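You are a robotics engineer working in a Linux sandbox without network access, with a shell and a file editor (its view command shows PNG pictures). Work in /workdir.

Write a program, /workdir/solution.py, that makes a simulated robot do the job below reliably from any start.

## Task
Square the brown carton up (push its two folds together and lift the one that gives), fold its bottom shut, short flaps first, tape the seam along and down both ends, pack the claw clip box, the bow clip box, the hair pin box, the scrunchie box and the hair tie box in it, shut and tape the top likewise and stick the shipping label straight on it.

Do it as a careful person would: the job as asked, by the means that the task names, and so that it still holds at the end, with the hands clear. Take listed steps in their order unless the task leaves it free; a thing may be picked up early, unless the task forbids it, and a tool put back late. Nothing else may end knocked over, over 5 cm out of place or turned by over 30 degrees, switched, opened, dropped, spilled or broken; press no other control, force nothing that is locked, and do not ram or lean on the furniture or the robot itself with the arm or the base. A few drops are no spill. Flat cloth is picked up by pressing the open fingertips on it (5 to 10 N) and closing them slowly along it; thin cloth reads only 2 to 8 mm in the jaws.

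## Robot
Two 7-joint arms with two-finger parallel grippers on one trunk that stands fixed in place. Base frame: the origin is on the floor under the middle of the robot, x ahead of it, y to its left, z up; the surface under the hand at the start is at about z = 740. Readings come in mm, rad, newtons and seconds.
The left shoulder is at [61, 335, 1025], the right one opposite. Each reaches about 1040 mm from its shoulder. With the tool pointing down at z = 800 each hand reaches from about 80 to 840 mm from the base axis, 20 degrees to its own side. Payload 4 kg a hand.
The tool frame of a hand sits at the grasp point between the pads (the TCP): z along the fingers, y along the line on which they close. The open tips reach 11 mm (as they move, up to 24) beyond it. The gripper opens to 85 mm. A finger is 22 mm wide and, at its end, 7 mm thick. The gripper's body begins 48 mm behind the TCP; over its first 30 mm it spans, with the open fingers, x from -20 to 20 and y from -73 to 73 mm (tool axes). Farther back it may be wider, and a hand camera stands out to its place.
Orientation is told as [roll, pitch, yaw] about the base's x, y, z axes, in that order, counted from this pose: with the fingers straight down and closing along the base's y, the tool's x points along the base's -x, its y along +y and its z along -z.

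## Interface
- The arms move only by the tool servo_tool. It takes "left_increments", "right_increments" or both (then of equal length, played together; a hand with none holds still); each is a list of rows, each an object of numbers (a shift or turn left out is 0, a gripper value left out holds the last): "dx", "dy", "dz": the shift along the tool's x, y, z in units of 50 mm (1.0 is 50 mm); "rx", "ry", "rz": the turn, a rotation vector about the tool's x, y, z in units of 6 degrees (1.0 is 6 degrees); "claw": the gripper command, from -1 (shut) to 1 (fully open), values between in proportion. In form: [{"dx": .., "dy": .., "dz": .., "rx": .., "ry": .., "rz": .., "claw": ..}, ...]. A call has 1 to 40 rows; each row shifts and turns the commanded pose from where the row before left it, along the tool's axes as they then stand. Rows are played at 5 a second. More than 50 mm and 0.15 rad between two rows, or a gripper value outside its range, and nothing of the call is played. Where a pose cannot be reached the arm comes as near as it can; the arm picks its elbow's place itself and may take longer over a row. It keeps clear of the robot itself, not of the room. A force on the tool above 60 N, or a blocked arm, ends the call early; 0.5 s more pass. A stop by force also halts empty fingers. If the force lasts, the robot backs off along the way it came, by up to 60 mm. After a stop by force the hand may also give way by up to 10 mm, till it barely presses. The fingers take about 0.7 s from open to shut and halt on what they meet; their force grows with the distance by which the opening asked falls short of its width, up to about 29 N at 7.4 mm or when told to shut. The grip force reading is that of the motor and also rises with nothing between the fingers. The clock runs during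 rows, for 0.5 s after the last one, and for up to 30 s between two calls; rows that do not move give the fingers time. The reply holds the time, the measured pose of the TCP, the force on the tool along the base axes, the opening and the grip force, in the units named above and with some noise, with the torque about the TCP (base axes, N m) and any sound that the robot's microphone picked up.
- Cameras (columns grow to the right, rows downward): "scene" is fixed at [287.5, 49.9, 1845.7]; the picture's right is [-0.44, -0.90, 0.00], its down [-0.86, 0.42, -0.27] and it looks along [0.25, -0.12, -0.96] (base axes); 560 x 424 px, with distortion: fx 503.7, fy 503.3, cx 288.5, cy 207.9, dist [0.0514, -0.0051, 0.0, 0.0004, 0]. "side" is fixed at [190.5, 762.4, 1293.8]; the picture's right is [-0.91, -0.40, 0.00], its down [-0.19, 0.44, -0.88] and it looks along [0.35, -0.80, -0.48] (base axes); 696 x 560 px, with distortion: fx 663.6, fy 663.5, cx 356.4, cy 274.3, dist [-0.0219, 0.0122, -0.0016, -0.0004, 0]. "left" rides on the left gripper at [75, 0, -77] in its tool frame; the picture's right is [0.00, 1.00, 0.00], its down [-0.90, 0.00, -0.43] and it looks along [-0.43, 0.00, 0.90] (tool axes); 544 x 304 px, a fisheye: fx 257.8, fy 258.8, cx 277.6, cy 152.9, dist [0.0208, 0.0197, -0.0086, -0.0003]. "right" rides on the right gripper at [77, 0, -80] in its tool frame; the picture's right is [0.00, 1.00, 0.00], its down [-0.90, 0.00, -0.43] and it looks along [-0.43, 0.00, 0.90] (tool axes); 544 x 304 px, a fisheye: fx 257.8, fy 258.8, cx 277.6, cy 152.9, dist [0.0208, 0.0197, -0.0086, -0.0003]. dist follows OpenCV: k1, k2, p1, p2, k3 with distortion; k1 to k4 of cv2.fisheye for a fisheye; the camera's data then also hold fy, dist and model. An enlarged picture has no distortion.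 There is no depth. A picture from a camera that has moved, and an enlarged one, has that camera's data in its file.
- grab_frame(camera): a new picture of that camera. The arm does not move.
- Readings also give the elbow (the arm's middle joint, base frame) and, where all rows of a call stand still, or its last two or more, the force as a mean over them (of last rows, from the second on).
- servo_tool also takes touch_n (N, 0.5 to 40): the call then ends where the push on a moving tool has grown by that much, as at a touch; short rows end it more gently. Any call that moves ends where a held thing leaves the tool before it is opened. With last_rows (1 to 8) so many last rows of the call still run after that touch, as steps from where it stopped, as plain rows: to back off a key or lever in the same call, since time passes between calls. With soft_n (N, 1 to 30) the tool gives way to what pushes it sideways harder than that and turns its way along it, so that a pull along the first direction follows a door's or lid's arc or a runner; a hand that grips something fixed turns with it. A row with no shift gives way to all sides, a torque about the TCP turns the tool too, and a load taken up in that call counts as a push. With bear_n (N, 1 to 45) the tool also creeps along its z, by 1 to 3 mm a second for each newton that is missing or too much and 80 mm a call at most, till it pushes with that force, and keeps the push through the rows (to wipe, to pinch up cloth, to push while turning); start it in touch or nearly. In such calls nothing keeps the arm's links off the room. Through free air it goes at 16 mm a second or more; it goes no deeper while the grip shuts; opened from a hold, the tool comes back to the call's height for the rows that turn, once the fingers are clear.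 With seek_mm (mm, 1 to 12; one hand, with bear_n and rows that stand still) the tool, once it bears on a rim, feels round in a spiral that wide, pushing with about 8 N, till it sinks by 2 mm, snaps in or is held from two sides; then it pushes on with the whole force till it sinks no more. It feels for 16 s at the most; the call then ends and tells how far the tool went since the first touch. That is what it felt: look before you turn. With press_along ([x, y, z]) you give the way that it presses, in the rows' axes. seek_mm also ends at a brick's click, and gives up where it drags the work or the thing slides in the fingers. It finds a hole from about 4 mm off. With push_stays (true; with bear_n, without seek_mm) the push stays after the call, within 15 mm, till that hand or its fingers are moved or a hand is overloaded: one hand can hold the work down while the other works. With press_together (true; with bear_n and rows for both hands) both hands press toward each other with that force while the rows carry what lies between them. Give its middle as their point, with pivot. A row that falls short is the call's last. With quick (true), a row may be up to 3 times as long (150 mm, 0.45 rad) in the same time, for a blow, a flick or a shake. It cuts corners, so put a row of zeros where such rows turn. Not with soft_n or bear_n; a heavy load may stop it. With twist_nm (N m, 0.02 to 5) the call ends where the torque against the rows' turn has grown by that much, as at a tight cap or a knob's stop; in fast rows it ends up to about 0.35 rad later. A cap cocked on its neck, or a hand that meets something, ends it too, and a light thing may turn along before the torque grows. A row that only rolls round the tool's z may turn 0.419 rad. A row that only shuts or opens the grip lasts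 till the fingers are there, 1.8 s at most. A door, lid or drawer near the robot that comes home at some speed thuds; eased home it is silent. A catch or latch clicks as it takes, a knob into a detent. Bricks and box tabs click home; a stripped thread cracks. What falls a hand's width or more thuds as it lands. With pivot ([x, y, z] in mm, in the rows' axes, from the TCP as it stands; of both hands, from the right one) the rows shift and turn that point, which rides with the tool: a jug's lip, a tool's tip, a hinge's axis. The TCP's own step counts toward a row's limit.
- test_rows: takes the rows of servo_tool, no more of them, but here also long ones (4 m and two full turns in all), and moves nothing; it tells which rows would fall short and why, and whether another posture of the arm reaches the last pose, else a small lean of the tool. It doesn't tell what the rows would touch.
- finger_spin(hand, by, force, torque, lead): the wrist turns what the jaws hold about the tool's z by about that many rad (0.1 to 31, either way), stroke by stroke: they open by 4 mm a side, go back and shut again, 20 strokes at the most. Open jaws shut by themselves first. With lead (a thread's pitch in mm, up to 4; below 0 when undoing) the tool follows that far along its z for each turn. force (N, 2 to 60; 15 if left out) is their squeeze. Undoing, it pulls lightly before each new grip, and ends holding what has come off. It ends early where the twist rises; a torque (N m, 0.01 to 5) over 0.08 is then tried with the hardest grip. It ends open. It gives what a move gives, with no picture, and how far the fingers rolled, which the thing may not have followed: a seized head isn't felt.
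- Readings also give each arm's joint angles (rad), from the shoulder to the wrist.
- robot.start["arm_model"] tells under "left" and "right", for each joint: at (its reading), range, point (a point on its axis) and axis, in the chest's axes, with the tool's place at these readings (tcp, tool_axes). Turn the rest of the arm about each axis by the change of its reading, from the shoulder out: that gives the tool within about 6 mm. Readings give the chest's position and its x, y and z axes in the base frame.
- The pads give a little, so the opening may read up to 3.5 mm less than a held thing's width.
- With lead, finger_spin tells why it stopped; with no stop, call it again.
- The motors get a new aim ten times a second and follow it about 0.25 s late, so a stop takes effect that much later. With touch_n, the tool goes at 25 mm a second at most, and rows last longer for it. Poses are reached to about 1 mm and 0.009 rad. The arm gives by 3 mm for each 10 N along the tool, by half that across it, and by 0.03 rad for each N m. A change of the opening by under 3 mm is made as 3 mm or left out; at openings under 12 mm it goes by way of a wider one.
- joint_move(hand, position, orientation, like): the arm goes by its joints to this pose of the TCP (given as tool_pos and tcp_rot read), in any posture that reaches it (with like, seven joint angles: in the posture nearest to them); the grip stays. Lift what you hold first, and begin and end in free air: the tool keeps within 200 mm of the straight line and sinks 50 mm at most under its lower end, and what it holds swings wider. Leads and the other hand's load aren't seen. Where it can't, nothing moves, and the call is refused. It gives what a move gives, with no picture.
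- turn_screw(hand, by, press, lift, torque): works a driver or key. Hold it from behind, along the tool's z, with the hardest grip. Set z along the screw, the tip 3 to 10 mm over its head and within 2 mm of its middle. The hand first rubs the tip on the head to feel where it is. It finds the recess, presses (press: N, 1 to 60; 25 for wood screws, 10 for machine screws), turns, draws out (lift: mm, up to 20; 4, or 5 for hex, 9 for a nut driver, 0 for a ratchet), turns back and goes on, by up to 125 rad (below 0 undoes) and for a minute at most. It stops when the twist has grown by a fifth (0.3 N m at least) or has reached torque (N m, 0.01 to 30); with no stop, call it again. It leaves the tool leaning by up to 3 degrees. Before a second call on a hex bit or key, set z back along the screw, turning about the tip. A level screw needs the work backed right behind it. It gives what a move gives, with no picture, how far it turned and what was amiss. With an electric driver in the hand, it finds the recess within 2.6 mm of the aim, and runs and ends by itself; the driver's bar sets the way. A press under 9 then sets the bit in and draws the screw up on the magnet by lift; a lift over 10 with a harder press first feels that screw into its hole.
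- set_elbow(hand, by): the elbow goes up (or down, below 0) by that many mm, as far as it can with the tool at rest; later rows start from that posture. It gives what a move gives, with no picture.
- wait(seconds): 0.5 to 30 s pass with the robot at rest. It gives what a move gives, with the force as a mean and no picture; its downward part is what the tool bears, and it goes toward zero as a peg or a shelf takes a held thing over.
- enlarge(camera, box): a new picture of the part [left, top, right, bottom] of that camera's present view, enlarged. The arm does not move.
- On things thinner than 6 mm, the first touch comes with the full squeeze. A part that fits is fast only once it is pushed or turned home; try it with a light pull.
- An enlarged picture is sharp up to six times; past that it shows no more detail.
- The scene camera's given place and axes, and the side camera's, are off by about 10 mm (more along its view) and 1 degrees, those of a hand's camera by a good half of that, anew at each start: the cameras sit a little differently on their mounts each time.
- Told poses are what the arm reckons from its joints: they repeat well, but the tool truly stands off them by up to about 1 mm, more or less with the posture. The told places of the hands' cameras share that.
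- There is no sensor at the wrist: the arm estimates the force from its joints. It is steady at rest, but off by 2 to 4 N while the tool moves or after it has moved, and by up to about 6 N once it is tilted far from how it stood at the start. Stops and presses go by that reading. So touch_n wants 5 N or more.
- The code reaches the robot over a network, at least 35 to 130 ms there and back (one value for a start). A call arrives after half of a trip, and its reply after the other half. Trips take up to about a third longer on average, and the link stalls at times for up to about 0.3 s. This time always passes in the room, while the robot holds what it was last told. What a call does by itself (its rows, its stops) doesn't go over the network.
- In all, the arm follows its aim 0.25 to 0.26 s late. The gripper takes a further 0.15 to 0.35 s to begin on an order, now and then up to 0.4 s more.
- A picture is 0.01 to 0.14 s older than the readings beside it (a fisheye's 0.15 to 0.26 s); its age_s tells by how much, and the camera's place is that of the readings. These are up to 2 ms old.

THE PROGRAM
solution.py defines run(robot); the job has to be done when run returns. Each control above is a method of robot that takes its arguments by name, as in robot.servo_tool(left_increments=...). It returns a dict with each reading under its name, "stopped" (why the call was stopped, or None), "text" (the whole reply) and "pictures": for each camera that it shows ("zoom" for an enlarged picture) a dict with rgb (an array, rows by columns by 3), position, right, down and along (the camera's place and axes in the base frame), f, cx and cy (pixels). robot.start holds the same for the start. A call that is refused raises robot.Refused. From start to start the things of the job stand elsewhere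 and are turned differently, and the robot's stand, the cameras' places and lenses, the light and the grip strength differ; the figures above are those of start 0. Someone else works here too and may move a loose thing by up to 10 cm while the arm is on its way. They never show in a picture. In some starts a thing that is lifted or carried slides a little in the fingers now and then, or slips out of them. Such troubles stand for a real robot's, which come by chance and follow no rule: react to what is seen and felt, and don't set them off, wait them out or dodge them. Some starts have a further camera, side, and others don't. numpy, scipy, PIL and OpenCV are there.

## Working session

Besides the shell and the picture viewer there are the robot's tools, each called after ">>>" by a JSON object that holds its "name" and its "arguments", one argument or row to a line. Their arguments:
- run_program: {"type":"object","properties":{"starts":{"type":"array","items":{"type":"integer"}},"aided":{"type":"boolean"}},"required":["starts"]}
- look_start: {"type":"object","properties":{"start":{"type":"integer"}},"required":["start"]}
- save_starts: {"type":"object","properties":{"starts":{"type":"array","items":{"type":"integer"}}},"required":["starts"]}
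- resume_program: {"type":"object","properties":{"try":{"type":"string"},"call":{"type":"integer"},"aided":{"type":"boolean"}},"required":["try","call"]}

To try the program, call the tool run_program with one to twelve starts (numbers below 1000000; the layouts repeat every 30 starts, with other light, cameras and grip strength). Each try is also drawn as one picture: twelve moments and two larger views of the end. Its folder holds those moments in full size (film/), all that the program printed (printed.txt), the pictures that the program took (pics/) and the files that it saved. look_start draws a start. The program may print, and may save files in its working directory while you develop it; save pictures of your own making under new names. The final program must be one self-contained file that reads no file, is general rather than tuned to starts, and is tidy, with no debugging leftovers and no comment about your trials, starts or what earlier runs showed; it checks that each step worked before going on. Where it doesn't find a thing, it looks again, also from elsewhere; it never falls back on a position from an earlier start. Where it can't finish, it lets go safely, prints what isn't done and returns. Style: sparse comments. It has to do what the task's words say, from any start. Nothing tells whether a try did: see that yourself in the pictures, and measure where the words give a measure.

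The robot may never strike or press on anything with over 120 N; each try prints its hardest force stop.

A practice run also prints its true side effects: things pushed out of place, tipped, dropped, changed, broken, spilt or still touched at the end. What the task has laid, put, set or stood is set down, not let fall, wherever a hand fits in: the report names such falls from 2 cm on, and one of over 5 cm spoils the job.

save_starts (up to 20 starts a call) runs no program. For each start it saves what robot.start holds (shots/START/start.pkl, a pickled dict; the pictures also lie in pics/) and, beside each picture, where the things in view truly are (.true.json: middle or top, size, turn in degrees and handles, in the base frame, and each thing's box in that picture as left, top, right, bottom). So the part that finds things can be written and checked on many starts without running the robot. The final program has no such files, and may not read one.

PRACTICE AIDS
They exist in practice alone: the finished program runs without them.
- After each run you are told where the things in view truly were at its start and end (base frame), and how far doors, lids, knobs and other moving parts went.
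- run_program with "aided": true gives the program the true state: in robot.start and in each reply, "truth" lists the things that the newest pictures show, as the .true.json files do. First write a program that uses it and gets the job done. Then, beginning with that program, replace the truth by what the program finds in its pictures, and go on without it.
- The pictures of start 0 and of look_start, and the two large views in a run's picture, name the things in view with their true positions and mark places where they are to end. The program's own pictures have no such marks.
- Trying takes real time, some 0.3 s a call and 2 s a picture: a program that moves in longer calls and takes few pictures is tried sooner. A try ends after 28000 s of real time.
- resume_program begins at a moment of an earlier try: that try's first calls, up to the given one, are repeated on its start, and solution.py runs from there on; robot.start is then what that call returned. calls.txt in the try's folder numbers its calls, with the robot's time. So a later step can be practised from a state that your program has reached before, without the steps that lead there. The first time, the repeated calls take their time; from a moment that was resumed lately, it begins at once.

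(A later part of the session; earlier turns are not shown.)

```bash
cd /workdir && wc -l src/*.py && cat src/core.py
```

```text
     1 src/arms7.py
   135 src/base0.py
    43 src/calib0.py
    32 src/calib_sift.py
    33 src/cam.py
   481 src/core.py
   304 src/core_old.py
    61 src/dev.py
    91 src/dev2.py
    18 src/explain.py
    54 src/eyes.py
   228 src/geo.py
   625 src/job.py
    38 src/kin0.py
     5 src/layouts.py
    69 src/mv0.py
    68 src/mv1.py
   217 src/see.py
    24 src/see_sim.py
    67 src/see_truth.py
   163 src/shapes.py
   170 src/vision.py
  2927 total
import re
from contextlib import contextmanager, suppress
from copy import copy

import cv2
import numpy as np
from scipy.spatial.distance import cdist
from scipy.spatial.transform import Rotation

DEG = np.pi/180
X, Y, Z = np.eye(3)
DOWN = np.diag([-1., 1., -1.])
HANDS = ('left', 'right')
TABLE, NEAREST_EDGE, NEAREST_WALL = 740., 190., -500.
NO_LOAD = np.zeros((0, 4))


class Failed(Exception):
    pass


class NoWay(Failed):
    pass


def V(*a):
    return np.array(a, float)


def norm(v):
    return np.linalg.norm(v, axis=-1)


def unit(v):
    return v/norm(v)[..., None]


def level(v):
    return unit(V(v[0], v[1], 0))


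def heading(deg):
    return V(np.cos(deg*DEG), np.sin(deg*DEG), 0)


def bearing(v):
    return np.arctan2(v[1], v[0])/DEG


def across(v):
    return np.cross(Z, v)


def wrap(deg, period=360):
    return (deg+period/2) % period-period/2


def at_height(p, z):
    return V(p[0], p[1], z)


def turn(axis, deg):
    return Rotation.from_rotvec(unit(axis)*deg*DEG).as_matrix()


def placed(points, places, yaws):
    """The points, turned and shifted to each of the places."""
    turns = Rotation.from_rotvec(np.outer(yaws*DEG, Z)).as_matrix()
    return np.einsum('kij,...j->k...i', turns, points)+places.reshape(-1, *[1]*(points.ndim-1), 3)


def rotvec(R):
    return Rotation.from_matrix(R).as_rotvec()


def frame(z, x):
    z = unit(z)
    x = unit(x-z*(z @ x))
    return np.column_stack([x, np.cross(z, x), z])


def first_good(options, score, good=30):
    """The first option that scores well, or else the best."""
    scored = []
    for option in options:
        scored.append((score(option), option))
        if scored[-1][0] >= good:
            return option
    return max(scored, key=lambda s: s[0])[1]


def balls_at(poses, balls):
    return np.array([np.c_[p+balls[:, :3] @ R.T, balls[:, 3]] for p, R in poses])


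def tip_reach(gap):
    return 24.3-57*(1-np.sqrt(1-(gap/114-.103)**2))


def at_tip(tip, R, gap=0.):
    return tip-R[:, 2]*tip_reach(gap), R


def shift(pose, d):
    return pose[0]+d, pose[1]


def steps_between(a, b, step, angle):
    return max(1, int(np.ceil(max(norm(b[0]-a[0])/step, norm(rotvec(a[1].T @ b[1]))/DEG/angle)-1e-6)))


def line(a, b, n):
    w = rotvec(a[1].T @ b[1])
    return [(a[0]+(b[0]-a[0])*k/n, a[1] @ Rotation.from_rotvec(w*k/n).as_matrix()) for k in range(1, n+1)]


def dense(start, ways, step=40., angle=8.):
    """Fills in rows between the given poses, equally many for each hand."""
    out = {h: [] for h in ways}
    for k in range(max(map(len, ways.values()))):
        ends = {h: (out[h][-1] if out[h] else start[h], w[min(k, len(w)-1)]) for h, w in ways.items()}
        n = max(steps_between(*e, step, angle) for e in ends.values())
        for h, e in ends.items():
            out[h] += line(*e, n)
    return out


class Arm:
    """Kinematics for many postures at once."""
    WRIST = V((0, 0, -309, 58), (0, 0, -215, 50))
    RADII = V(58, 60, 52, 52, 58, 50, 48)
    HAND = V((-10, 0, -108, 47), (0, 42, -65, 30), (0, -42, -65, 30), (84, 0, -102, 21), (58, 0, -157, 35))

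    def __init__(self, start, hand):
        m = start['arm_model'][hand]
        origin, axes = V(*start['chest position']), np.array(start['chest axes']).T
        self.zero = V(*m['at'])
        self.low, self.high = np.array(m['range']).T
        self.points = np.array(m['point']) @ axes.T+origin
        self.axes = unit(np.array(m['axis'])) @ axes.T
        self.tcp, self.tool = axes @ m['tcp']+origin, axes @ np.array(m['tool_axes']).T
        self.cross = np.array([np.cross(a, np.eye(3)).T for a in self.axes])
        self.shoulder = self.points[1]
        self.load, self.gap = NO_LOAD, 85.

    def forward(self, Q):
        d = (Q-self.zero)[:, :, None, None]
        turns = np.eye(3)+np.sin(d)*self.cross+(1-np.cos(d))*(self.cross @ self.cross)
        R, t = np.tile(np.eye(3), (len(Q), 1, 1)), np.zeros((len(Q), 3))
        P, A = [], []
        for i in range(7):
            P.append(R @ self.points[i]+t)
            A.append(R @ self.axes[i])
            R = R @ turns[:, i]
            t = P[-1]-R @ self.points[i]
        return R @ self.tcp+t, R @ self.tool, np.stack(P, 1), np.stack(A, 1)

    def solve(self, Q, pose, rounds):
        """Moves the joints as little as possible, as the arm's own control does."""
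        for k in range(rounds+1):
            p, R, P, A = self.forward(Q)
            e = np.c_[(pose[0]-p)/300, rotvec(pose[1] @ R.transpose(0, 2, 1))]
            if k == rounds:
                return Q, norm(e)
            Jt = np.concatenate([np.cross(A, p[:, None]-P)/300, A], 2)
            dq = (Jt @ np.linalg.solve(Jt.transpose(0, 2, 1) @ Jt+1e-3*np.eye(6), e[..., None]))[..., 0]
            dq *= np.minimum(1, .4/(np.abs(dq).max(1, keepdims=True)+1e-9))
            Q = np.clip(Q+dq, self.low, self.high)

    def elbow(self, joints):
        return self.forward(joints[None])[2][0, 3]

    def hand(self):
        return np.r_[[(0, 0, 0, 22+.35*self.gap)], self.HAND, self.load]

    def balls(self, Q):
        """Middles and radii of balls that cover the links, the fingertips, the hand and its load."""
        p, R, P, _ = self.forward(Q)
        shoulder, elbow, wrist, flange = P[:, 1], P[:, 3], P[:, 5], P[:, 6]
        links = np.stack([.4*shoulder+.6*elbow, elbow, (2*elbow+wrist)/3, (elbow+2*wrist)/3, wrist, (wrist+flange)/2, flange], 1)
        hand = self.hand()
        return np.concatenate([links, p[:, None]+hand[:, :3] @ R.transpose(0, 2, 1)], 1), np.r_[self.RADII, hand[:, 3]]


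class Room:
    """What the arms must keep clear of: the table, the wall on its right, the shelf above it, and boxes around things."""

    def __init__(self):
        self.boxes = {}
        self.put('pole', V(-35, 0, 0), 0, (80, 80, 1200))
        self.set_corner(NEAREST_EDGE, NEAREST_WALL)

    def set_corner(self, edge, wall):
        self.edge, self.wall = edge, wall
        self.boxes['shelf'] = V(edge+830, 0, 1930), np.eye(3), V(300, 1500, 500)

    def put(self, name, middle, yaw, size):
        self.boxes[name] = at_height(middle, TABLE), turn(Z, yaw), V(size[0]/2, size[1]/2, size[2])

    def drop(self, thing):
        self.boxes = {name: box for name, box in self.boxes.items() if name.split()[0] != thing}

    def distance(self, P, skip=()):
        d = P[..., 1]-self.wall
        if 'table' not in skip:
            d = np.minimum(d, P[..., 2]-TABLE)
        for name, (middle, R, half) in self.boxes.items():
            if name.split()[0] not in skip:
                o = np.abs((P-middle) @ R)-half
                d = np.minimum(d, norm(np.maximum(o, 0))+np.minimum(o.max(-1), 0))
        return d


class Bot:
    """Moves the arms along poses, each a place and a rotation matrix."""

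    def __init__(self, robot):
        self.robot, self.last = robot, robot.start
        self.arm = {h: Arm(robot.start, h) for h in HANDS}
        self.room = Room()
        self.random = np.random.default_rng(0)
        self.aim = {h: self.pose(h) for h in HANDS}
        self.heard, self.carrying, self.reserved = '', set(), NO_LOAD

    def call(self, name, **args):
        try:
            reply = getattr(self.robot, name)(**args)
        except self.robot.Refused as reason:
            raise Failed(str(reason))
        if 'left_tool_pos' in reply:
            self.last = reply
            for h in HANDS:
                self.arm[h].gap = self.gap(h)
        self.room.wall += 15*('right upper arm leant' in reply['text'])
        self.heard += ' '.join(row for row in reply['text'].split('\n') if row.startswith('heard'))
        return reply

    def pose(self, h):
        return V(*self.last[h+'_tool_pos']), Rotation.from_euler('xyz', self.last[h+'_tcp_rot']).as_matrix() @ DOWN

    def joints(self, h):
        return V(*self.last[h+'_joint angles'])

    def force(self, h):
        return V(*self.last[h+'_wrist_force'])

    def gap(self, h):
        return self.last[h+'_finger_gap']

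    def lag(self, h):
        """How far the tool stands off its aim, which grows with the force on it."""
        return self.pose(h)[0]-self.aim[h][0]

    def wait(self, seconds):
        self.call('wait', seconds=seconds)

    def rows(self, h, path, gap):
        rows, (p, R) = [], self.aim[h]
        for q, S in path:
            values = np.r_[R.T @ (q-p)/50, rotvec(R.T @ S)/DEG/6]
            rows.append(dict(zip(('dx', 'dy', 'dz', 'rx', 'ry', 'rz'), values.tolist())))
            p, R = q, S
        if gap is not None:
            rows[0]['claw'] = float(np.clip(gap/42.5-1, -1, 1))
        return rows

    def rows_off_wall(self, path, least=90):
        """How many rows surely leave the right elbow clear of the wall."""
        arm, Q = self.arm['right'], self.joints('right')[None]
        for k, pose in enumerate(path):
            before, Q = Q, arm.solve(Q, pose, 2)[0]
            least += 30*norm(Q-before)[0]
            if arm.elbow(Q[0])[1] < self.room.wall+least:
                return k
        return len(path)

    def mind_wall(self, path):
        """Raises the elbow where it nears the wall; tells how many rows may be played."""
        if self.rows_off_wall(path[:4]) < len(path[:4]):
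            self.call('set_elbow', hand='right', by=300)
            if not self.rows_off_wall(path[:1], 70):
                raise Failed('the right elbow would meet the wall')
        return max(1, self.rows_off_wall(path))

    def play(self, paths, gaps, **options):
        """Plays the rows; tells whether an expected touch ended them."""
        done, total = 0, len(next(iter(paths.values())))
        while done < total:
            n = min(40, total-done)
            if 'right' in paths:
                n = self.mind_wall(paths['right'][done:done+n])
            part = {h: p[done:done+n] for h, p in paths.items()}
            increments = {h+'_increments': self.rows(h, p, gaps.get(h)) for h, p in part.items()}
            reply = self.call('servo_tool', **increments, **options)
            done += n
            short = [row for row in reply['text'].split('\n') if 'out of reach' in row]
            trouble = reply['stopped'] or (short and short[0])
            for h, p in part.items():
                self.aim[h] = self.pose(h) if trouble else p[-1]
            if trouble:
                if 'as much as was asked' in trouble:
                    return True
                if 'left the tool' in trouble and not any(h+' hand' in trouble for h in self.carrying):
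                    row = done-n+int(re.search(r'\d+', trouble)[0])
                    return self.play(dense(self.aim, {h: p[row-1:] for h, p in paths.items()}), gaps, **options)
                raise Failed(trouble)
        return False

    def go(self, h, *poses, step=40., angle=8., gap=None, **options):
        return self.play(dense(self.aim, {h: poses}, step, angle), {h: gap}, **options)

    def both(self, *pairs, step=40., angle=8., **options):
        ways = {h: [pair[i] for pair in pairs] for i, h in enumerate(HANDS)}
        return self.play(dense(self.aim, ways, step, angle), {}, **options)

    def nudge(self, h, d, **options):
        return self.go(h, shift(self.aim[h], d), **options)

    def grip(self, h, gap):
        self.play({h: [self.aim[h]]*6}, {h: gap})

    @contextmanager
    def kept_free(self, balls):
        """Reserves these balls for the other arm's work."""
        self.reserved = balls
        try:
            yield
        finally:
            self.reserved = NO_LOAD

    def clearance(self, h, Q, touch, alone):
        """With touch, the hand is at work: it may meet the table and the things named."""
        B, r = self.arm[h].balls(Q)
        free = self.room.distance(B)-r
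        if touch is not None:
            free[:, 5:7] = self.room.distance(B[:, 5:7], touch)-r[5:7]
            free[:, 7] = 1e3
            free[:, 8:] = self.room.distance(B[:, 8:], ('table', *touch))-r[8:]+15
            apart = (cdist(B.reshape(-1, 3), self.reserved[:, :3])-self.reserved[:, 3]).min(1, initial=1e3).reshape(free.shape)
            free = np.minimum(free, apart-r+15*(np.arange(len(r)) > 6))
        free[:, 1] = np.minimum(free[:, 1], B[:, 1, 1]-self.room.wall-85)
        for side, arm in self.arm.items():
            trunk = np.linspace(at_height(arm.shoulder, 700), arm.shoulder, 6)
            free[:, 3:] = np.minimum(free[:, 3:], norm(B[:, 3:, None]-trunk).min(2)-r[3:]-55)
            if side != h and not alone:
                other, radii = arm.balls(self.joints(side)[None])
                free = np.minimum(free, (norm(B[:, :, None]-other[0])-radii).min(2)-r+15)
        return free.min(1)

    def hand_room(self, poses):
        """How near the gripper comes to anything but the table and the carton."""
        B = balls_at(poses, Arm.HAND)
        return (self.room.distance(B[..., :3], ('table', 'carton'))-B[..., 3]).min()

    def follow(self, h, Q, start, route, touch=None, alone=False):
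        """Where each posture ends on this route, and its least margin on the way."""
        arm, margin = self.arm[h], np.full(len(Q), 1e3)
        for pose in dense({h: start}, {h: route}, 50, 10)[h]:
            Q, miss = arm.solve(Q, pose, 3)
            joint, bent_wrist = np.minimum(Q-arm.low, arm.high-Q).min(1)*250, 12+70*np.abs(Q[:, 5])
            margin = np.minimum.reduce([margin, joint, bent_wrist, self.clearance(h, Q, touch, alone), 100-miss*2e4])
        return Q, margin

    def sweep(self, h, joints, route, balls=None):
        """The balls that the arm passes through on this route."""
        arm, Q, passed = self.arm[h], joints[None], []
        for pose in dense({h: route[0]}, {h: route}, 50, 10)[h]:
            Q = arm.solve(Q, pose, 3)[0]
            middles, radii = arm.balls(Q)
            passed.append(np.c_[middles[0], radii][:balls])
        return np.concatenate(passed)

    def postures(self, h, route, touch, alone):
        seeds = self.random.uniform((-1.8, 0, -2, .5, -2.8, -1.9, -2.9), (1.8, 1.9, 2, 2.4, 2.8, 1.9, 2.9), (128, 7))
        seeds[0] = self.joints(h)
        Q, miss = self.arm[h].solve(seeds, route[0], 25)
        Q = Q[np.argsort(miss)[:max(1, np.sum(miss < 2e-3))]]
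        return Q, self.follow(h, Q, route[0], route, touch, alone)[1]

    def ease(self, h, route, touch=('carton',), alone=True):
        """The margin that the best posture keeps on this route."""
        return self.postures(h, route, touch, alone)[1].max()

    def directly(self, h, route, touch=('carton',), alone=False):
        """The margin kept by going to the route in a straight line and along it."""
        q, there = self.follow(h, self.joints(h)[None], self.aim[h], route[:1])
        return min(there[0]+10, self.follow(h, q, route[0], route, touch, alone)[1][0])

    def choose(self, h, routes, touch=('carton',)):
        """A route that the arm can take as it stands, or else the easiest."""
        route = first_good(routes, lambda r: self.directly(h, r, touch), 25)
        return route if self.directly(h, route, touch) >= 25 else first_good(routes, lambda r: self.ease(h, r, touch, False))

    def ladder(self, h, pose):
        """Poses above this one, from the lowest in which the hand is well clear of all things down to itself."""
        poses, balls = [], self.arm[h].hand()
        for z in range(0, 181, 30):
            poses.insert(0, shift(pose, z*Z))
            if (self.room.distance(poses[0][0]+balls[:, :3] @ pose[1].T)-balls[:, 3]).min() > 45:
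                break
        return poses

    def stage(self, h, route, gap=None, touch=('carton',), alone=False):
        """Goes to the route's first pose, in a posture that is good for all of it."""
        first, pace = route[0], dict(step=25, angle=5) if len(self.arm[h].load) else {}
        best = self.directly(h, route, touch, alone)
        if best < 25:
            here = self.joints(h)[None]
            self.go(h, first_good(self.ladder(h, self.aim[h]), lambda p: self.follow(h, here, self.aim[h], [p], touch)[1][0], 5), **pace)
            enough = min(25, self.ease(h, route, touch, alone)-8)
            route = [first_good(self.ladder(h, first), lambda p: self.ease(h, [p]+route, touch, alone), enough)]+route
            best = self.change_posture(h, route, touch, alone)
        self.go(h, route[0], first, gap=gap, **pace)
        return best

    def change_posture(self, h, route, touch, alone):
        for _ in range(8):
            best = self.directly(h, route, touch, alone)
            if best >= 25:
                return best
            Q, margin = first_good((self.postures(h, route, touch, alone) for _ in range(4)), lambda found: found[1].max(), 10)
            margin = np.minimum(margin, self.clearance(h, Q, None, False)+10)
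            if len(self.arm[h].load):
                margin = np.where(Q[:, 5]*self.joints(h)[5] > 0, margin, np.minimum(margin, 12))
            if best > np.clip(margin.max()-7, -10, 18):
                return best
            if margin.max() > -10:
                self.swing(h, Q[margin > min(margin.max()-4, 32)])
        raise NoWay(f'the {h} arm has no clear way')

    def swing(self, h, goals):
        """Goes by the joints to one of these postures, in legs so short that the arm keeps to the planned way."""
        arm, here = self.arm[h], self.joints(h)
        goals = goals[self.random.integers(len(goals), size=400)]
        astray = self.random.normal(0, np.linspace(0, .6, 400)[:, None], goals.shape)
        via = np.clip((here+goals)/2+astray, arm.low+.3, arm.high-.3)
        free = V(*[self.clearance(h, Q, None, False) for Q in np.r_[np.linspace(here, via, 16), np.linspace(via, goals, 16)]])
        lengths = np.abs([via-here, goals-via]).max(2)
        flips_load = (np.minimum(via[:, 5]*here[5], goals[:, 5]*here[5]) < .4*abs(here[5]))*(len(arm.load) > 0)
        i = np.argmin(lengths.sum(0)*(1+20*np.exp(-free/20).mean(0))+2*(np.abs(goals[:, 5]) > 1.75)+6*flips_load)
        if free[:, i].min() < min(0, free[0, i], free[-1, i])-8:
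            return
        for a, b, length in zip((here, via[i]), (via[i], goals[i]), lengths[:, i]):
            for posture in np.linspace(a, b, int(length)+2)[1:]:
                if not self.jump(h, posture):
                    return

    def stage_both(self, pairs, gap):
        """Each arm leaves room for the other's elbow."""
        routes = {h: [pair[i] for pair in pairs] for i, h in enumerate(HANDS)}
        Q, margin = self.postures('right', routes['right'], ('carton',), True)
        inward = V(*[self.arm['right'].elbow(joints)[1]+330 for joints in Q])
        joints = Q[np.argmax(np.minimum(margin, 30)-.03*np.abs(inward))]
        for h, other in (HANDS, HANDS[::-1]):
            with self.kept_free(self.sweep(other, joints, routes[other], 3)-(0, 0, 0, 25)):
                self.stage(h, routes[h], gap, alone=True)
            joints = self.joints(h)

    def ease_both(self, pairs):
        return min(self.ease(h, [pair[i] for pair in pairs]) for i, h in enumerate(HANDS))

    def resting_place(self, h):
        return V(430, 330 if h == 'left' else max(-400, self.room.wall+215), 1110)

    def park(self, h, gap=None):
        poses = [(self.resting_place(h), frame(-Z, heading(yaw))) for yaw in (0, 60, -60, 120, -120)]
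        self.stage(h, [max(poses, key=lambda pose: min(self.directly(h, [pose]), 40))], gap)
        if abs(self.arm[h].elbow(self.joints(h))[1]) < 270:
            self.call('set_elbow', hand=h, by=300)

    def jump(self, h, posture):
        (place,), (R,), *_ = self.arm[h].forward(posture[None])
        angles = Rotation.from_matrix(R @ DOWN.T).as_euler('xyz')
        try:
            reply = self.call('joint_move', hand=h, position=place.tolist(), orientation=angles.tolist(), like=posture.tolist())
        except Failed:
            return False
        self.aim[h] = self.pose(h)
        if reply['stopped']:
            raise Failed(reply['stopped'])
        return np.abs(self.joints(h)-posture).max() < .4
```

```bash
cd /workdir && cat src/job.py | head -330
```

```text
class Job(Eyes):
    def __init__(self, robot):
        super().__init__(robot)
        self.spot = self.seam = self.gun_home = self.gun_rest = self.way_back = self.pinch = None
        self.gun_taken = self.tape_laid = self.label_laid = False

    def attempt(self, step, *args):
        for again in range(7):
            try:
                if again:
                    self.let_go()
                step(*args)
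                return True
            except Exception as trouble:
                print(f'{step.__name__}: {trouble}')
        return False

    def let_go(self):
        """Sets down what the hands hold and takes them clear."""
        self.carrying.clear()
        self.wait(1)
        if self.gun_taken and self.gap('left') < 10:
            self.gun_taken, self.arm['left'].load = False, NO_LOAD
        if self.way_back:
            self.put_box_back()
        for h in HANDS*2:
            with suppress(Failed):
                self.withdraw_gun() if h == 'left' and self.gun_taken else self.withdraw(h)
        if self.gun_taken:
            self.park('right')
            self.put_gun_back()
        with suppress(Failed):
            self.park('right', 85)
        self.park('left', None if self.pinch else 85)
        self.park('right', 85)

    def withdraw(self, h):
        p, R = self.aim[h] = self.pose(h)
        if p[2] < 950:
            if h == 'right' or not self.pinch:
                self.grip(h, min(85, self.gap(h)+12))
            self.go(h, (p-40*R[:, 2]+10*Z, R), step=10)
            self.nudge(h, Z*max(0, 980-self.aim[h][0][2]), step=25)

    # Squaring up

    def make_room(self):
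        """Slides the flat carton until it lies across the robot's front and the hands fit at its folds and flaps."""
        rim = V(*[(a, b, 5) for a in np.linspace(-FLAT/2, FLAT/2, 13) for b in np.linspace(-118, 118, 9)
                  if abs(a) == FLAT/2 or abs(b) == 118])
        fingers = V(*[(side*(FLAT/2+a), b, z) for side in (1, -1) for a, z in ((23, 5), (30, 30), (38, 55)) for b in (-z/2-9, 0, z/2+9)])
        balls = [balls_at(at_folds(-FLAT/2*X, X, (side, 0), 0, -7), Arm.HAND)[0] for side in (1, -1)]
        wrist = V((-73, -325, 440), (-33, -325, 440))
        steps = np.arange(-96, 97, 6)
        moves = V(*[(x, y, yaw) for x in steps for y in steps for yaw in range(-102, -77, 4)])

        def room(points, shifts, yaws):
            return self.room.distance(placed(points, middle+shifts, yaws), ('table', 'carton')).min(1)

        def room_at_folds(shifts, yaws):
            hands = [self.room.distance(placed(B[:, :3], middle+shifts, yaws), ('table', 'carton'))-B[:, 3] for B in balls]
            return np.min([room(fingers, shifts, yaws), room(wrist, shifts, yaws)-45, np.max([free.min(1) for free in hands], 0)], 0)

        for need in (3, 1, -1, -4, -7):
            middle, u = self.place, self.axis
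            yaw = bearing(u)
            if abs(yaw+90) < 15 and room_at_folds(0*Z[None], V(yaw))[0] > need and middle[0] > self.room.edge+110:
                return middle-FLAT/2*u, u
            shifts, yaws = moves*(1, 1, 0), moves[:, 2]
            margin = np.minimum.reduce([room_at_folds(shifts, yaws)-8, room(rim, shifts, yaws)-3,
                                        room(rim, shifts/2, (yaws+yaw)/2)+5, middle[0]+shifts[:, 0]-self.room.edge-125])
            far_right = np.maximum(0, -120-middle[1]-shifts[:, 1])
            best = np.argmax(20*np.minimum(margin, 0)+np.minimum(margin, 20)-.2*norm(shifts)-np.abs(yaws+90)-far_right)
            self.slide_carton(middle+shifts[best], yaws[best])
            self.see_carton()
        raise Failed('no room beside the folds')

    def slide_carton(self, place, yaw):
        start, end = (self.place, bearing(self.axis)), (place, yaw)
        routes = [first_good([sliding(start, end, reach, side) for side in (1, -1)], lambda route: self.ease(h, route))
                  for h, reach in zip(HANDS, (-150, 130))]
        pairs = list(zip(*routes))
        self.stage_both(pairs, 0)
        self.confirm_carton(*HANDS)
        self.both(pairs[1])
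        self.place, self.axis = place, heading(yaw)
        self.both(*pairs[2:-1], step=4)
        self.both(pairs[-1], step=25)

    def push_folds(self):
        fold, u = self.make_room()

        def opening(stance, slide):
            angles = [*range(28, 50, 2), *range(50, 93, 3), *range(88, 46, -4)]
            slid = np.maximum.accumulate(np.interp(angles, (42, 80), (0, slide)))
            path = [at_folds(fold+s*u, u, stance, a, np.interp(a, (26, 50), (14, 2))) for a, s in zip(angles, slid)]
            away = [shift(path[-1][0], 5*Z-12*u), shift(path[-1][1], 40*u-8*Z)]
            return path+[away, lifted(away, 110)]

        def route(i, stance):
            return [pair[i] for pair in [at_folds(fold, u, stance, 0, -7, z) for z in (130, 0)]+opening(stance, slide)]

        def both_at(*how):
            return [at_folds(fold, u, stance, *how)[i] for i, stance in enumerate(stances)]

        def span():
            return norm(np.subtract(*[p+R[:, 2]*tip_reach(0) for p, R in map(self.pose, HANDS)]))

        slide = first_good(range(0, 111, 10), lambda s: self.hand_room([p[0] for p in opening((1, 0), s)[15:-2]]), 3)
        stances = [first_good(STANCES, lambda s: self.ease(h, route(i, s)), 15) for i, h in enumerate(HANDS)]
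        pairs = list(zip(route(0, stances[0]), route(1, stances[1])))
        self.stage_both(pairs, 0)
        self.confirm_carton(*HANDS)
        self.both(both_at(0, -7, 18))
        if self.both(both_at(0, -7, 1.5), step=4, touch_n=12):
            raise Failed('a finger met something beside the fold')
        for height, press in ((-1.2, 26), (0, 30), (-2, 31)):
            self.both(both_at(0, -7, height), both_at(0, 9, height), both_at(6, 9, height), both_at(6, press, height), step=3)
            flat = span()
            self.both(*[both_at(a, np.interp(a, (14, 26), (press, 14)), height) for a in range(7, 27)])
            if span() < flat-4:
                break
            self.both(both_at(10, 9, height), both_at(0, 5, height), step=5)
        else:
            raise Failed('the folds do not give')
        self.place, self.shear = fold+(slide+165)*u, 38
        self.both(*pairs[2:-2])
        self.both(pairs[-2], step=8)
        self.both(pairs[-1])

    def set_creases(self):
        """Bends the walls past square and holds them there, since card springs back."""
        u, v, angle = self.axis, across(self.axis), self.shear
        fold = self.place-(105+75*np.cos(angle*DEG))*u

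        def pressing(aside):
            R = lean(turn(Z, aside) @ v, Z, 52)
            return [touching(fold+105*u-out*v+z*Z, Z, R, 60) for out, z in ((135, 130), (135, 30), (108, 12), (108, -1.5))]

        def pushing(stance):
            path = [at_right_wall(fold, u, a, stance) for a in (*np.arange(max(26, angle-14), 130, 4), 131)]
            return [shift(path[0], 15*u+120*Z), shift(path[0], 15*u)]+path

        stance = first_good(STANCES, lambda s: self.ease('right', pushing(s)), 15)
        push = pushing(stance)
        self.park('right')
        with self.kept_free(np.concatenate(balls_at(push, Arm.WRIST))):
            hold = first_good(map(pressing, (0, 10, -10)), lambda route: self.ease('left', route, alone=False), 10)
            self.stage('left', hold, 60)
        self.go('left', *hold[1:3], step=25)
        self.go('left', hold[3], step=4)
        self.stage('right', push, 0)
        self.confirm_carton('right')
        self.go('right', push[1], step=25)
        self.place, self.shear = fold+108*u, 88
        self.go('right', *push[2:])
        self.wait(20)
        self.go('right', *[at_right_wall(fold, u, a, stance) for a in range(128, 60, -5)])
        self.nudge('right', 20*u, step=8)
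        self.nudge('right', 130*Z)
        self.note_carton()
        self.park('right')
        self.go('left', hold[2], step=6)
        self.go('left', hold[1], hold[0])

    def square_up(self):
        for _ in range(6):
            self.see_carton()
            if self.shear > 84:
                return
            if self.shear < 18:
                self.push_folds()
            else:
                self.set_creases()
        raise Failed('the carton does not stay square')

    # Turning

    def roominess(self, h, poses, spots, yaws, skip=(), load=NO_LOAD):
        """For each spot and yaw of the carton, the margin that wrist and hand keep in poses given in its axes."""
        balls = np.r_[Arm.WRIST, Arm.HAND, load]
        P = placed(balls_at(poses, balls)[..., :3], spots, yaws)
        reach = norm(P[:, :, 0]-self.arm[h].shoulder)
        free = self.room.distance(P, ('table', 'carton', *skip))-balls[:, 3]+15*(np.arange(len(balls)) > 1)
        return np.minimum.reduce([free.min((1, 2)), reach.min(1)-250, 720-reach.max(1)])

    def work_place(self):
        """The spot and the heading of the seam that leave most room for all the work."""
        x, y, yaws = V(*[(x, y, a) for x in range(400, 581, 10) for y in range(-160, 101, 10) for a in range(36, 61, 4)]).T
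        spots, here = np.c_[x, y, 0*x], TABLE*Z
        around = V(*[(x, y, TABLE+12) for x in np.linspace(-130, 130, 7) for y in np.linspace(-145, 145, 7) if np.hypot(x, y) < 165])
        margins = [self.room.distance(spots[:, None]+around, ('table', 'carton')).min(1)+20, x-self.room.edge-95, y-self.room.wall-490]
        tops = TOP_UPSIDE_DOWN, TOP_UPRIGHT
        margins += [self.roominess('left', taping(here, X, top, SAGGED, *TAPE_PASS), spots, yaws, ('gun',), gun_balls(SAGGED)) for top in tops]
        flaps = [pair for top in tops for a in (-18, 45, 95) for pair in (at_short_flaps(here, X, top, a), at_long_flaps(here, X, top, a, 62))]
        for i, h in enumerate(HANDS):
            rolling = sum(turning((here, -Y, 180), (here, -Y, 270), h, 45, 35, 180), [])
            margins += [self.roominess(h, [pair[i] for pair in flaps], spots, yaws), self.roominess(h, rolling[::3], spots, 0*yaws)]
        cost = np.exp(-np.array(margins)/15).sum(0)+1e-4*norm(spots-V(490, -50, 0))
        return spots[cost.argmin()]+here, heading(yaws[cost.argmin()])

    def turn_carton(self, place, axis, roll):
        """Takes the carton between both hands by its end walls."""
        start, end = (self.place, self.axis, self.roll), (place, axis, roll)
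        if roll == self.roll:
            options = [(tilt, slope, 0) for slope in (60, 70, 45) for tilt in (15, -25, 0, 35)]
        else:
            options = [(tilt, slope, 180) for slope in (27, 35, 20, 45) for tilt in (45, 35, 57)]
        routes = [turning(start, end, h, *first_good(options, lambda o: self.ease(h, sum(turning(start, end, h, *o), []))))
                  for h in HANDS]
        come, carry, leave = [list(zip(*part)) for part in zip(*routes)]
        self.stage_both(come+carry+leave, 56)
        self.confirm_carton(*HANDS)
        self.both(come[1])
        self.both(come[2], step=10)
        self.both(carry[0], step=3)
        if roll != self.roll:
            self.flaps = OPEN
        self.place, self.axis, self.roll = end
        self.both(*carry[1:-1], step=12)
        self.both(carry[-1], step=3)
        self.both(leave[0], step=3)
        self.both(leave[1], step=12)
        self.both(leave[2])

    def turn_to(self, roll):
        self.spot, self.seam = self.work_place()
        for _ in range(7):
            self.see_carton()
            if self.roll >= roll:
                return
            ready = abs(wrap(bearing(self.axis)+90)) < 18 and norm(self.place-self.spot) < 70
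            self.turn_carton(self.spot, -Y, self.roll+90*ready)
        raise Failed('the carton does not turn over')

    def line_up(self):
        """Looks at the carton and sets it right if it is off its place."""
        for _ in range(3):
            self.see_carton()
            if abs(wrap(bearing(-self.axis)-bearing(self.seam))) < 6 and norm(self.place-self.spot) < 22:
                return
            self.turn_carton(self.spot, -self.seam, self.roll)
        raise Failed('the carton does not stay in its place')

    # Flaps

    def bend_flaps(self, paths, seconds):
        """Both hands bend two opposite flaps at once, so that the carton stays where it is, and crease them."""

        def outline(path):
            return [lifted(path[0], 45), *path[::5], path[-1], path[len(path)//2], lifted(path[len(path)//2], 70)]

        path = first_good(paths, lambda p: self.ease_both(outline(p)), 15)
        self.stage_both(outline(path), 0)
        self.confirm_carton(*HANDS)
        self.both(path[0], step=12)
        self.both(*path[1:], touch_n=25)
        self.wait(seconds)
        reached = np.argmin([norm(left[0]-self.aim['left'][0]) for left, _ in path])
        self.both(*path[reached:min(reached-1, len(path)//2):-2] or path[:1])
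        self.both(lifted([self.aim[h] for h in HANDS], 70), step=15)

    def fold_short_flaps(self):
        """Creased this far, they spring back no higher than level."""
        self.line_up()
        if self.flaps[2:].max() > 12:
            self.spread_long_flaps()
        where = self.place, -self.axis, self.top()
        self.bend_flaps([[at_short_flaps(*where, a) for a in range(-18, 153, 5)]], 12)
        self.flaps = np.r_[90, 90, self.flaps[2:]]
        self.see_carton()
        if self.flaps[:2].min() < 60:
            raise Failed('a short flap does not stay folded')

    def fold_long_flaps(self):
        self.line_up()
        where, start = (self.place, -self.axis, self.top()), round(self.flaps[2:].min())
        self.bend_flaps([[at_long_flaps(*where, start-30, slope, max(0, -.7*start))]+[at_long_flaps(*where, a, slope) for a in range(start-30, 96, 4)]
                         for slope in (55, 62)], 6)
        self.flaps = V(90, 90, 50, 50)
        self.see_carton()
        if self.flaps[2:].min() < 38:
            raise Failed('a long flap does not stay folded')

    def spread_long_flaps(self):
        self.line_up()
        where, start = (self.place, -self.axis, self.top()), round(self.flaps[2:].max())
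        self.bend_flaps([[in_long_flaps(*where, a) for a in range(-12-max(start, 0), 61, 4)]], 2)
        self.flaps = np.r_[self.flaps[:2], -30, -30]
        self.see_carton()
        if self.flaps[2:].max() > -15:
            raise Failed('a long flap does not stay open')

    def hold_seam(self):
        where = self.place, -self.axis, self.top()
        seams = [on_seam(*where, *way) for way in ((60, 0), (50, 0), (60, 6), (55, 12))]
        gun_way = [self.aim['left']]+taping(*where, self.in_hand, TAPE_START[::2], TAPE_FIRST_END[3::3])
        with self.kept_free(self.sweep('left', self.joints('left'), gun_way)):
            route = first_good([[shift(s, 80*Z), s, beside_seam(*where)] for s in seams], lambda r: self.ease('right', r, alone=False), 13)
            self.stage('right', route, 50)
        self.confirm_carton('right')
        self.go('right', shift(route[1], 60*Z))
        self.go('right', shift(route[1], -7*Z), step=4)
        self.flaps = OPEN+90
        self.note_carton()

    # Taping

    def right_gun(self, gun):
        on_edge = gun[1][2, 2] > -.7
        ways = [(off_its_edge if on_edge else off_its_back)(gun, self.gun_home, side, about) for about in (0, 180) for side in (1, -1)]
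        come, pivot, carry = first_good(ways, lambda way: self.ease('left', sum(way, []), ('gun',)), 15)
        self.stage('left', come+pivot+carry, 85 if on_edge else 55, ('gun',))
        if self.go('left', come[1], step=8, touch_n=12):
            raise Failed('the hand met something on its way to the gun')
        self.grip('left', 0 if on_edge else 20.5)
        self.go('left', *pivot, step=5)
        self.grip('left', 0)
        self.note_gun(*self.gun_home)
        self.go('left', *carry[:-1], step=8, angle=3)
        self.grip('left', 85 if on_edge else 55)
        self.go('left', carry[-1], step=8)

    def take_gun(self):
        """Lifted in a light grip, the gun tips until its handle bears on the hand, and then sits firmly."""
        for _ in range(3):
            gun = self.see_gun()
            if gun[1][2, 2] > .7:
```

```bash
cd /workdir && cat src/job.py | tail -n +331
```

```text
                break
            self.right_gun(gun)
        else:
            raise Failed('the gun does not lie right side up')

        def route(slant):
            pick = holding(*gun, gun_grip(slant, 183.5))
            return [shift(pick, 110*Z), pick, shift(pick, 190*np.sin((38-slant)*DEG)*Z), shift(pick, 190*Z)]

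        slant = first_good((20, 16, 12, 8, 4), lambda s: self.ease('left', route(s), ('gun',)), 15)
        above, pick, tipped, high = route(slant)
        self.stage('left', [above, pick, high], 55, ('gun',))
        self.go('left', shift(pick, 45*Z))
        self.confirm('tape gun', gun[0], fit_gun([self.view('left')], gun))
        if self.go('left', pick, step=8, touch_n=12):
            raise Failed('the hand met something on its way to the gun')
        self.grip('left', 20.5)
        if not 19 < self.gap('left') < 27:
            raise Failed('the handle is not between the fingers')
        if self.gun_home is None:
            self.gun_home, self.gun_rest = gun, shift(pick, -4*gun[1][:, 0])
        self.gun_taken, self.in_hand = True, SAGGED
        self.room.drop('gun')
        self.note_grip()
        self.go('left', tipped, step=4)
        self.grip('left', 0)
        self.carrying.add('left')
        self.go('left', high, step=15)

    def withdraw_gun(self):
        self.aim['left'] = self.pose('left')
        roller = held(self.aim['left'], self.in_hand)[0]
        if roller[2] < self.top()+40 and norm((roller-self.place)[:2]) < 200:
            if roller[2] < self.top()+5:
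                self.nudge('left', 20*self.axis*np.sign((roller-self.place) @ self.axis)-20*across(self.axis), step=6)
            self.nudge('left', Z*(self.top()+60-roller[2])-60*across(self.axis), step=12)

    def put_gun_back(self):
        self.stage('left', [shift(self.gun_rest, 190*Z), self.gun_rest], None, ('gun', 'leaflet'))
        self.go('left', shift(self.gun_rest, 120*Z), step=20)
        self.go('left', shift(self.gun_rest, Z), step=6)
        self.carrying.discard('left')
        self.grip('left', 50)
        self.gun_taken, self.arm['left'].load = False, NO_LOAD
        self.note_gun(*self.gun_home)
        self.nudge('left', 40*Z, step=10)
        self.nudge('left', 150*Z)

    def return_gun(self):
        if not self.gun_taken:
            self.take_gun()
        self.park('right')
        self.put_gun_back()
        (roller, axes), (home, home_axes) = self.see_gun(), self.gun_home
        if norm(roller-home) > 30 or norm(rotvec(axes.T @ home_axes)) > 10*DEG:
            raise Failed('the gun does not lie where it lay')
        self.gun_home = None

    def run_tape(self):
        where = self.place, -self.axis, self.top()

        def poses(*stretches):
            return taping(*where, self.in_hand, *stretches)

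        self.stage('left', [before_taping(*where, self.in_hand)]+poses(*TAPE_PASS), None, ('carton', 'gun'), True)
        self.see_grip()
        self.hold_seam()
        self.see_grip()
        self.go('left', *poses(TAPE_START), step=15)
        self.heard = ''
        self.go('left', *poses(TAPE_FIRST_END), step=3.5)
        if 'rip' not in self.heard:
            raise Failed('the tape did not take')
        self.in_hand = shift(self.in_hand, X*(2.5-self.lag('left')[2]))
        aside = beside_seam(*where)
        self.nudge('right', 25*Z, step=6)
        self.go('right', shift(aside, 25*Z), step=10, gap=0)
        self.go('right', shift(aside, -8*Z), step=4)
        self.go('left', *poses(TAPE_TOP), step=5)
        self.go('left', *poses(TAPE_FAR_END), step=3)
        for tilt in range(50, 17, -4):
            depth = np.interp(tilt, (18, 34), (-38, -51))
            self.go('left', *poses([(107+(62-tilt)*.15, depth, tilt)]), step=4, angle=2)
            if 'snap' in self.heard:
                break
        else:
            raise Failed('the tape was not cut')
        self.tape_laid = True
        self.go('left', *poses([(150, depth, tilt)]), step=5)
        self.go('left', *poses(TAPE_LEAVE[1:]), step=20, angle=5)
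        self.nudge('right', 30*Z, step=10)
        self.nudge('right', 90*Z+30*across(self.axis))

    def tape_seam(self):
        if not self.tape_laid:
            self.line_up()
            self.park('right')
            self.take_gun()
            self.run_tape()
        if self.gun_home is not None:
            self.return_gun()
        taped, self.tape_laid = self.seam_is_taped(), False
        if not taped:
            raise Failed('the tape does not run along the seam and down both ends')

    # Packing

    def grip_box(self, name, span):
        self.grip('right', span-5)
        if abs(self.gap('right')-span+1) > 3:
            raise Failed(f'the {name} is not between the fingers')

    def free_spot(self):
        spots = MAP[::8, :280:8].reshape(-1, 3)+(TABLE+10)*Z
        reach = norm(spots-self.arm['right'].shoulder)
        room = [self.room.distance(spots, ('table',)), spots[:, 0]-self.room.edge+20, reach-300, 780-reach]
        return at_height(spots[np.min(room, 0).argmax()], TABLE)

    def lay_flat(self, name):
        """Takes a box that has not landed flat to a free spot and leans it till it topples."""
        size, spot = BOXES[name], self.free_spot()
        for _ in range(3):
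            box = self.see_box(name)
            if abs(box[1][2, 2]) > .85:
                return box
            path = self.choose('right', [toppling(box, size, spot, way, side) for way in (1, -1) for side in (1, -1)], ())
            self.stage('right', path, size[2]+16, ())
            if self.go('right', path[1], step=6, touch_n=8):
                self.nudge('right', 2*Z)
            self.grip_box(name, size[2])
            self.boxes[name] = spot
            self.go('right', *path[2:4], step=15)
            self.go('right', path[4], step=5, touch_n=12)
            self.grip('right', size[2]+8)
            self.go('right', *path[5:], step=8)
        raise Failed(f'the {name} does not lie flat')

    def pack(self, name, aside, floor, lengthwise=False):
        """Sets a box down aside from the carton's middle, at the height floor."""
        self.park('left')
        if self.is_packed(name):
            return
        if norm(self.place-self.spot) > 30:
            self.line_up()
            self.park('left')
        box = self.lay_flat(name)
        middle, along = box[0], level(box[1][:, 0])
        length, width, height = BOXES[name]
        span, hold = (length if lengthwise else width), min(height-8, 17)
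        inward = -np.sign(aside)*across(-self.axis)
        outward = middle-at_height(self.arm['right'].shoulder, middle[2])
        tilt = turn(across(outward), -np.interp(norm(outward), (660, 740), (0, 9)))

        def route(x):
            R = tilt @ lean(-x, Z, 85)
            pick = at_tip(middle+(height/2-hold)*Z, R, span)
            slope = 90+np.arcsin(R[:, 2] @ x)/DEG
            rest = at_tip(at_height(self.place-abs(aside)*inward, floor+height-hold), lean(-inward, Z, slope), span)
            above = shift(pick, -90*R[:, 2])
            high = at_height(above[0]-unit(outward)*np.interp(norm(outward), (600, 740), (0, 70)), 970), R
            return [above, pick, above, high, (at_height(rest[0], 970), rest[1]), rest]

        x = across(along) if lengthwise else along
        _, pick, above, high, over, rest = path = self.choose('right', [route(x), route(-x)], ('carton', 'tray'))
        self.stage('right', path, span+11, ('carton', 'tray'))
        self.go('right', shift(pick, -(hold+12)*pick[1][:, 2]))
        self.confirm_box(name, box)
        if self.go('right', pick, step=5, touch_n=12) and norm(self.aim['right'][0]-pick[0]) > 6:
            # Opening under pressure draws aside what a finger has come down on.
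            self.play({'right': [self.aim['right']]*12}, {'right': 85}, bear_n=8)
            raise Failed(f'the hand met something on its way to the {name}')
        self.grip_box(name, span)
        self.way_back = name, span, [high, above, pick]
        self.carrying.add('right')
        self.nudge('right', 30*Z, step=8)
        self.go('right', above, high, over, step=25)
        self.confirm_carton('right')
        self.go('right', rest, step=5, touch_n=12)
        self.carrying.clear()
        self.way_back = None
        self.grip('right', span+8)
        self.nudge('right', -25*rest[1][:, 2], step=6)
        self.go('right', over, step=20)
        if not self.is_packed(name):
            raise Failed(f'the {name} is not in the carton')

    def put_box_back(self):
        (name, span, (high, above, pick)), self.way_back = self.way_back, None
        here = self.aim['right'] = self.pose('right')
        if self.gap('right') < span-3.5:
            self.boxes[name] = here[0]
            return
        if norm((here[0]-pick[0])[:2]) > 40:
            self.go('right', (at_height(here[0], high[0][2]), here[1]), high, above, step=25)
        self.go('right', pick, step=5, touch_n=12)

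    # Labelling

    def take_label(self):
        """Peels the label off, held in a way that lets the arm lay it too."""
        self.see_carton()
        label = self.see_label()

        def ease(side, yaw):
            return min(self.ease('left', peeling(*label, side)), self.ease('left', laying(self.place, heading(yaw), label_pinch(side))))

        ways = [(side, yaw) for yaw in (bearing(-self.axis), 60, 70, 80, 90) for side in (35, 50, 65, 80)]
        side, yaw = first_good(ways, lambda way: ease(*way), 15)
        if yaw != ways[0][1]:
            self.turn_carton(self.place, -heading(yaw), 270)
            self.see_carton()
        _, before, pinch, peeled, high = path = peeling(*label, side)
        self.stage('left', path, 30)
        self.confirm('label', label[0], fit_label([self.view('left')], label))
        self.go('left', before)
        if self.go('left', pinch, step=8, touch_n=12):
            raise Failed('the hand met something on its way to the label')
        self.grip('left', 0)
        self.pinch = label_pinch(side)
        self.go('left', peeled, step=4)
        self.go('left', high, step=20)

    def dab(self, along, height):
        return at_tip(label_place(self.place, -self.axis)-along*self.axis+height*Z, frame(-Z, -self.axis), 34)

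    def lay_label(self):
        """The right hand presses the label's far end on before the left one lets go."""
        for _ in range(3):
            path = laying(self.place, -self.axis, self.pinch)[1:]
            self.stage('left', path)
            with self.kept_free(self.sweep('left', self.joints('left'), path, 7)):
                self.stage('right', [self.dab(70, 130), self.dab(38, 0), self.dab(22, 0)], 34, alone=True)
            believed, self.pinch = self.pinch, None
            self.pinch = self.see_pinch(believed)
            if norm(believed[0]-self.pinch[0]) < 6 and norm(rotvec(believed[1].T @ self.pinch[1])) < 3*DEG:
                break
            self.park('right')
        _, _, low, out, clear = laying(self.place, -self.axis, self.pinch)
        self.confirm_carton('right')
        self.go('left', low, step=5)
        self.go('right', self.dab(38, 60), self.dab(38, 15))
        self.go('right', self.dab(38, -4), step=4)
        self.pinch, self.label_laid = None, True
        self.go('right', self.dab(38, 5), self.dab(22, 5), self.dab(22, -4), step=4)
        self.grip('left', 14)
        self.go('left', out, step=5)
        self.go('left', clear)
        self.go('right', self.dab(22, 12), step=4)

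    def stick_label(self):
        if not self.label_laid:
            if not self.pinch:
                self.take_label()
            self.lay_label()
        self.park('left')
        self.stage('right', [self.dab(22, 60), self.dab(-40, 0), self.dab(41, 0)], 34)
        for along in (22, 5, -12, -27, -40, 41):
            self.go('right', self.dab(along, 12), step=12)
            self.go('right', self.dab(along, -4), self.dab(along, 12), step=4)
        self.go('right', self.dab(41, 90), step=20)
        self.see_carton()
        (_, axes), agree = fit_label(self.views, (label_place(self.place, -self.axis), frame(Z, -self.axis)))
        if agree < .7:
            raise Failed('the label is not on the carton')
        if abs(axes[:, 1] @ self.axis) > np.sin(5*DEG):
            print('The label sits askew.')

    def steps(self):
        return [('find the things', self.survey),
                ('square the carton up', self.square_up),
                ('turn it bottom up', self.turn_to, 90),
                ('fold the short bottom flaps', self.fold_short_flaps),
                ('fold the long bottom flaps', self.fold_long_flaps),
                ('tape the bottom', self.tape_seam),
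                ('stand it upright', self.turn_to, 270),
                ('spread the top flaps', self.spread_long_flaps),
                *[('pack the '+name, self.pack, name, *place) for name, place in PACKING.items()],
                ('fold the short top flaps', self.fold_short_flaps),
                ('fold the long top flaps', self.fold_long_flaps),
                ('tape the top', self.tape_seam),
                ('stick the label on', self.stick_label),
                ('clear the hands', self.let_go)]

    def work(self):
        steps = self.steps()
        while steps and self.attempt(*steps[0][1:]):
            steps.pop(0)
        if steps:
            self.pinch = None
            self.attempt(self.let_go)
            print('Not done:', ', '.join(step[0] for step in steps))


def run(robot):
    Job(robot).work()
```

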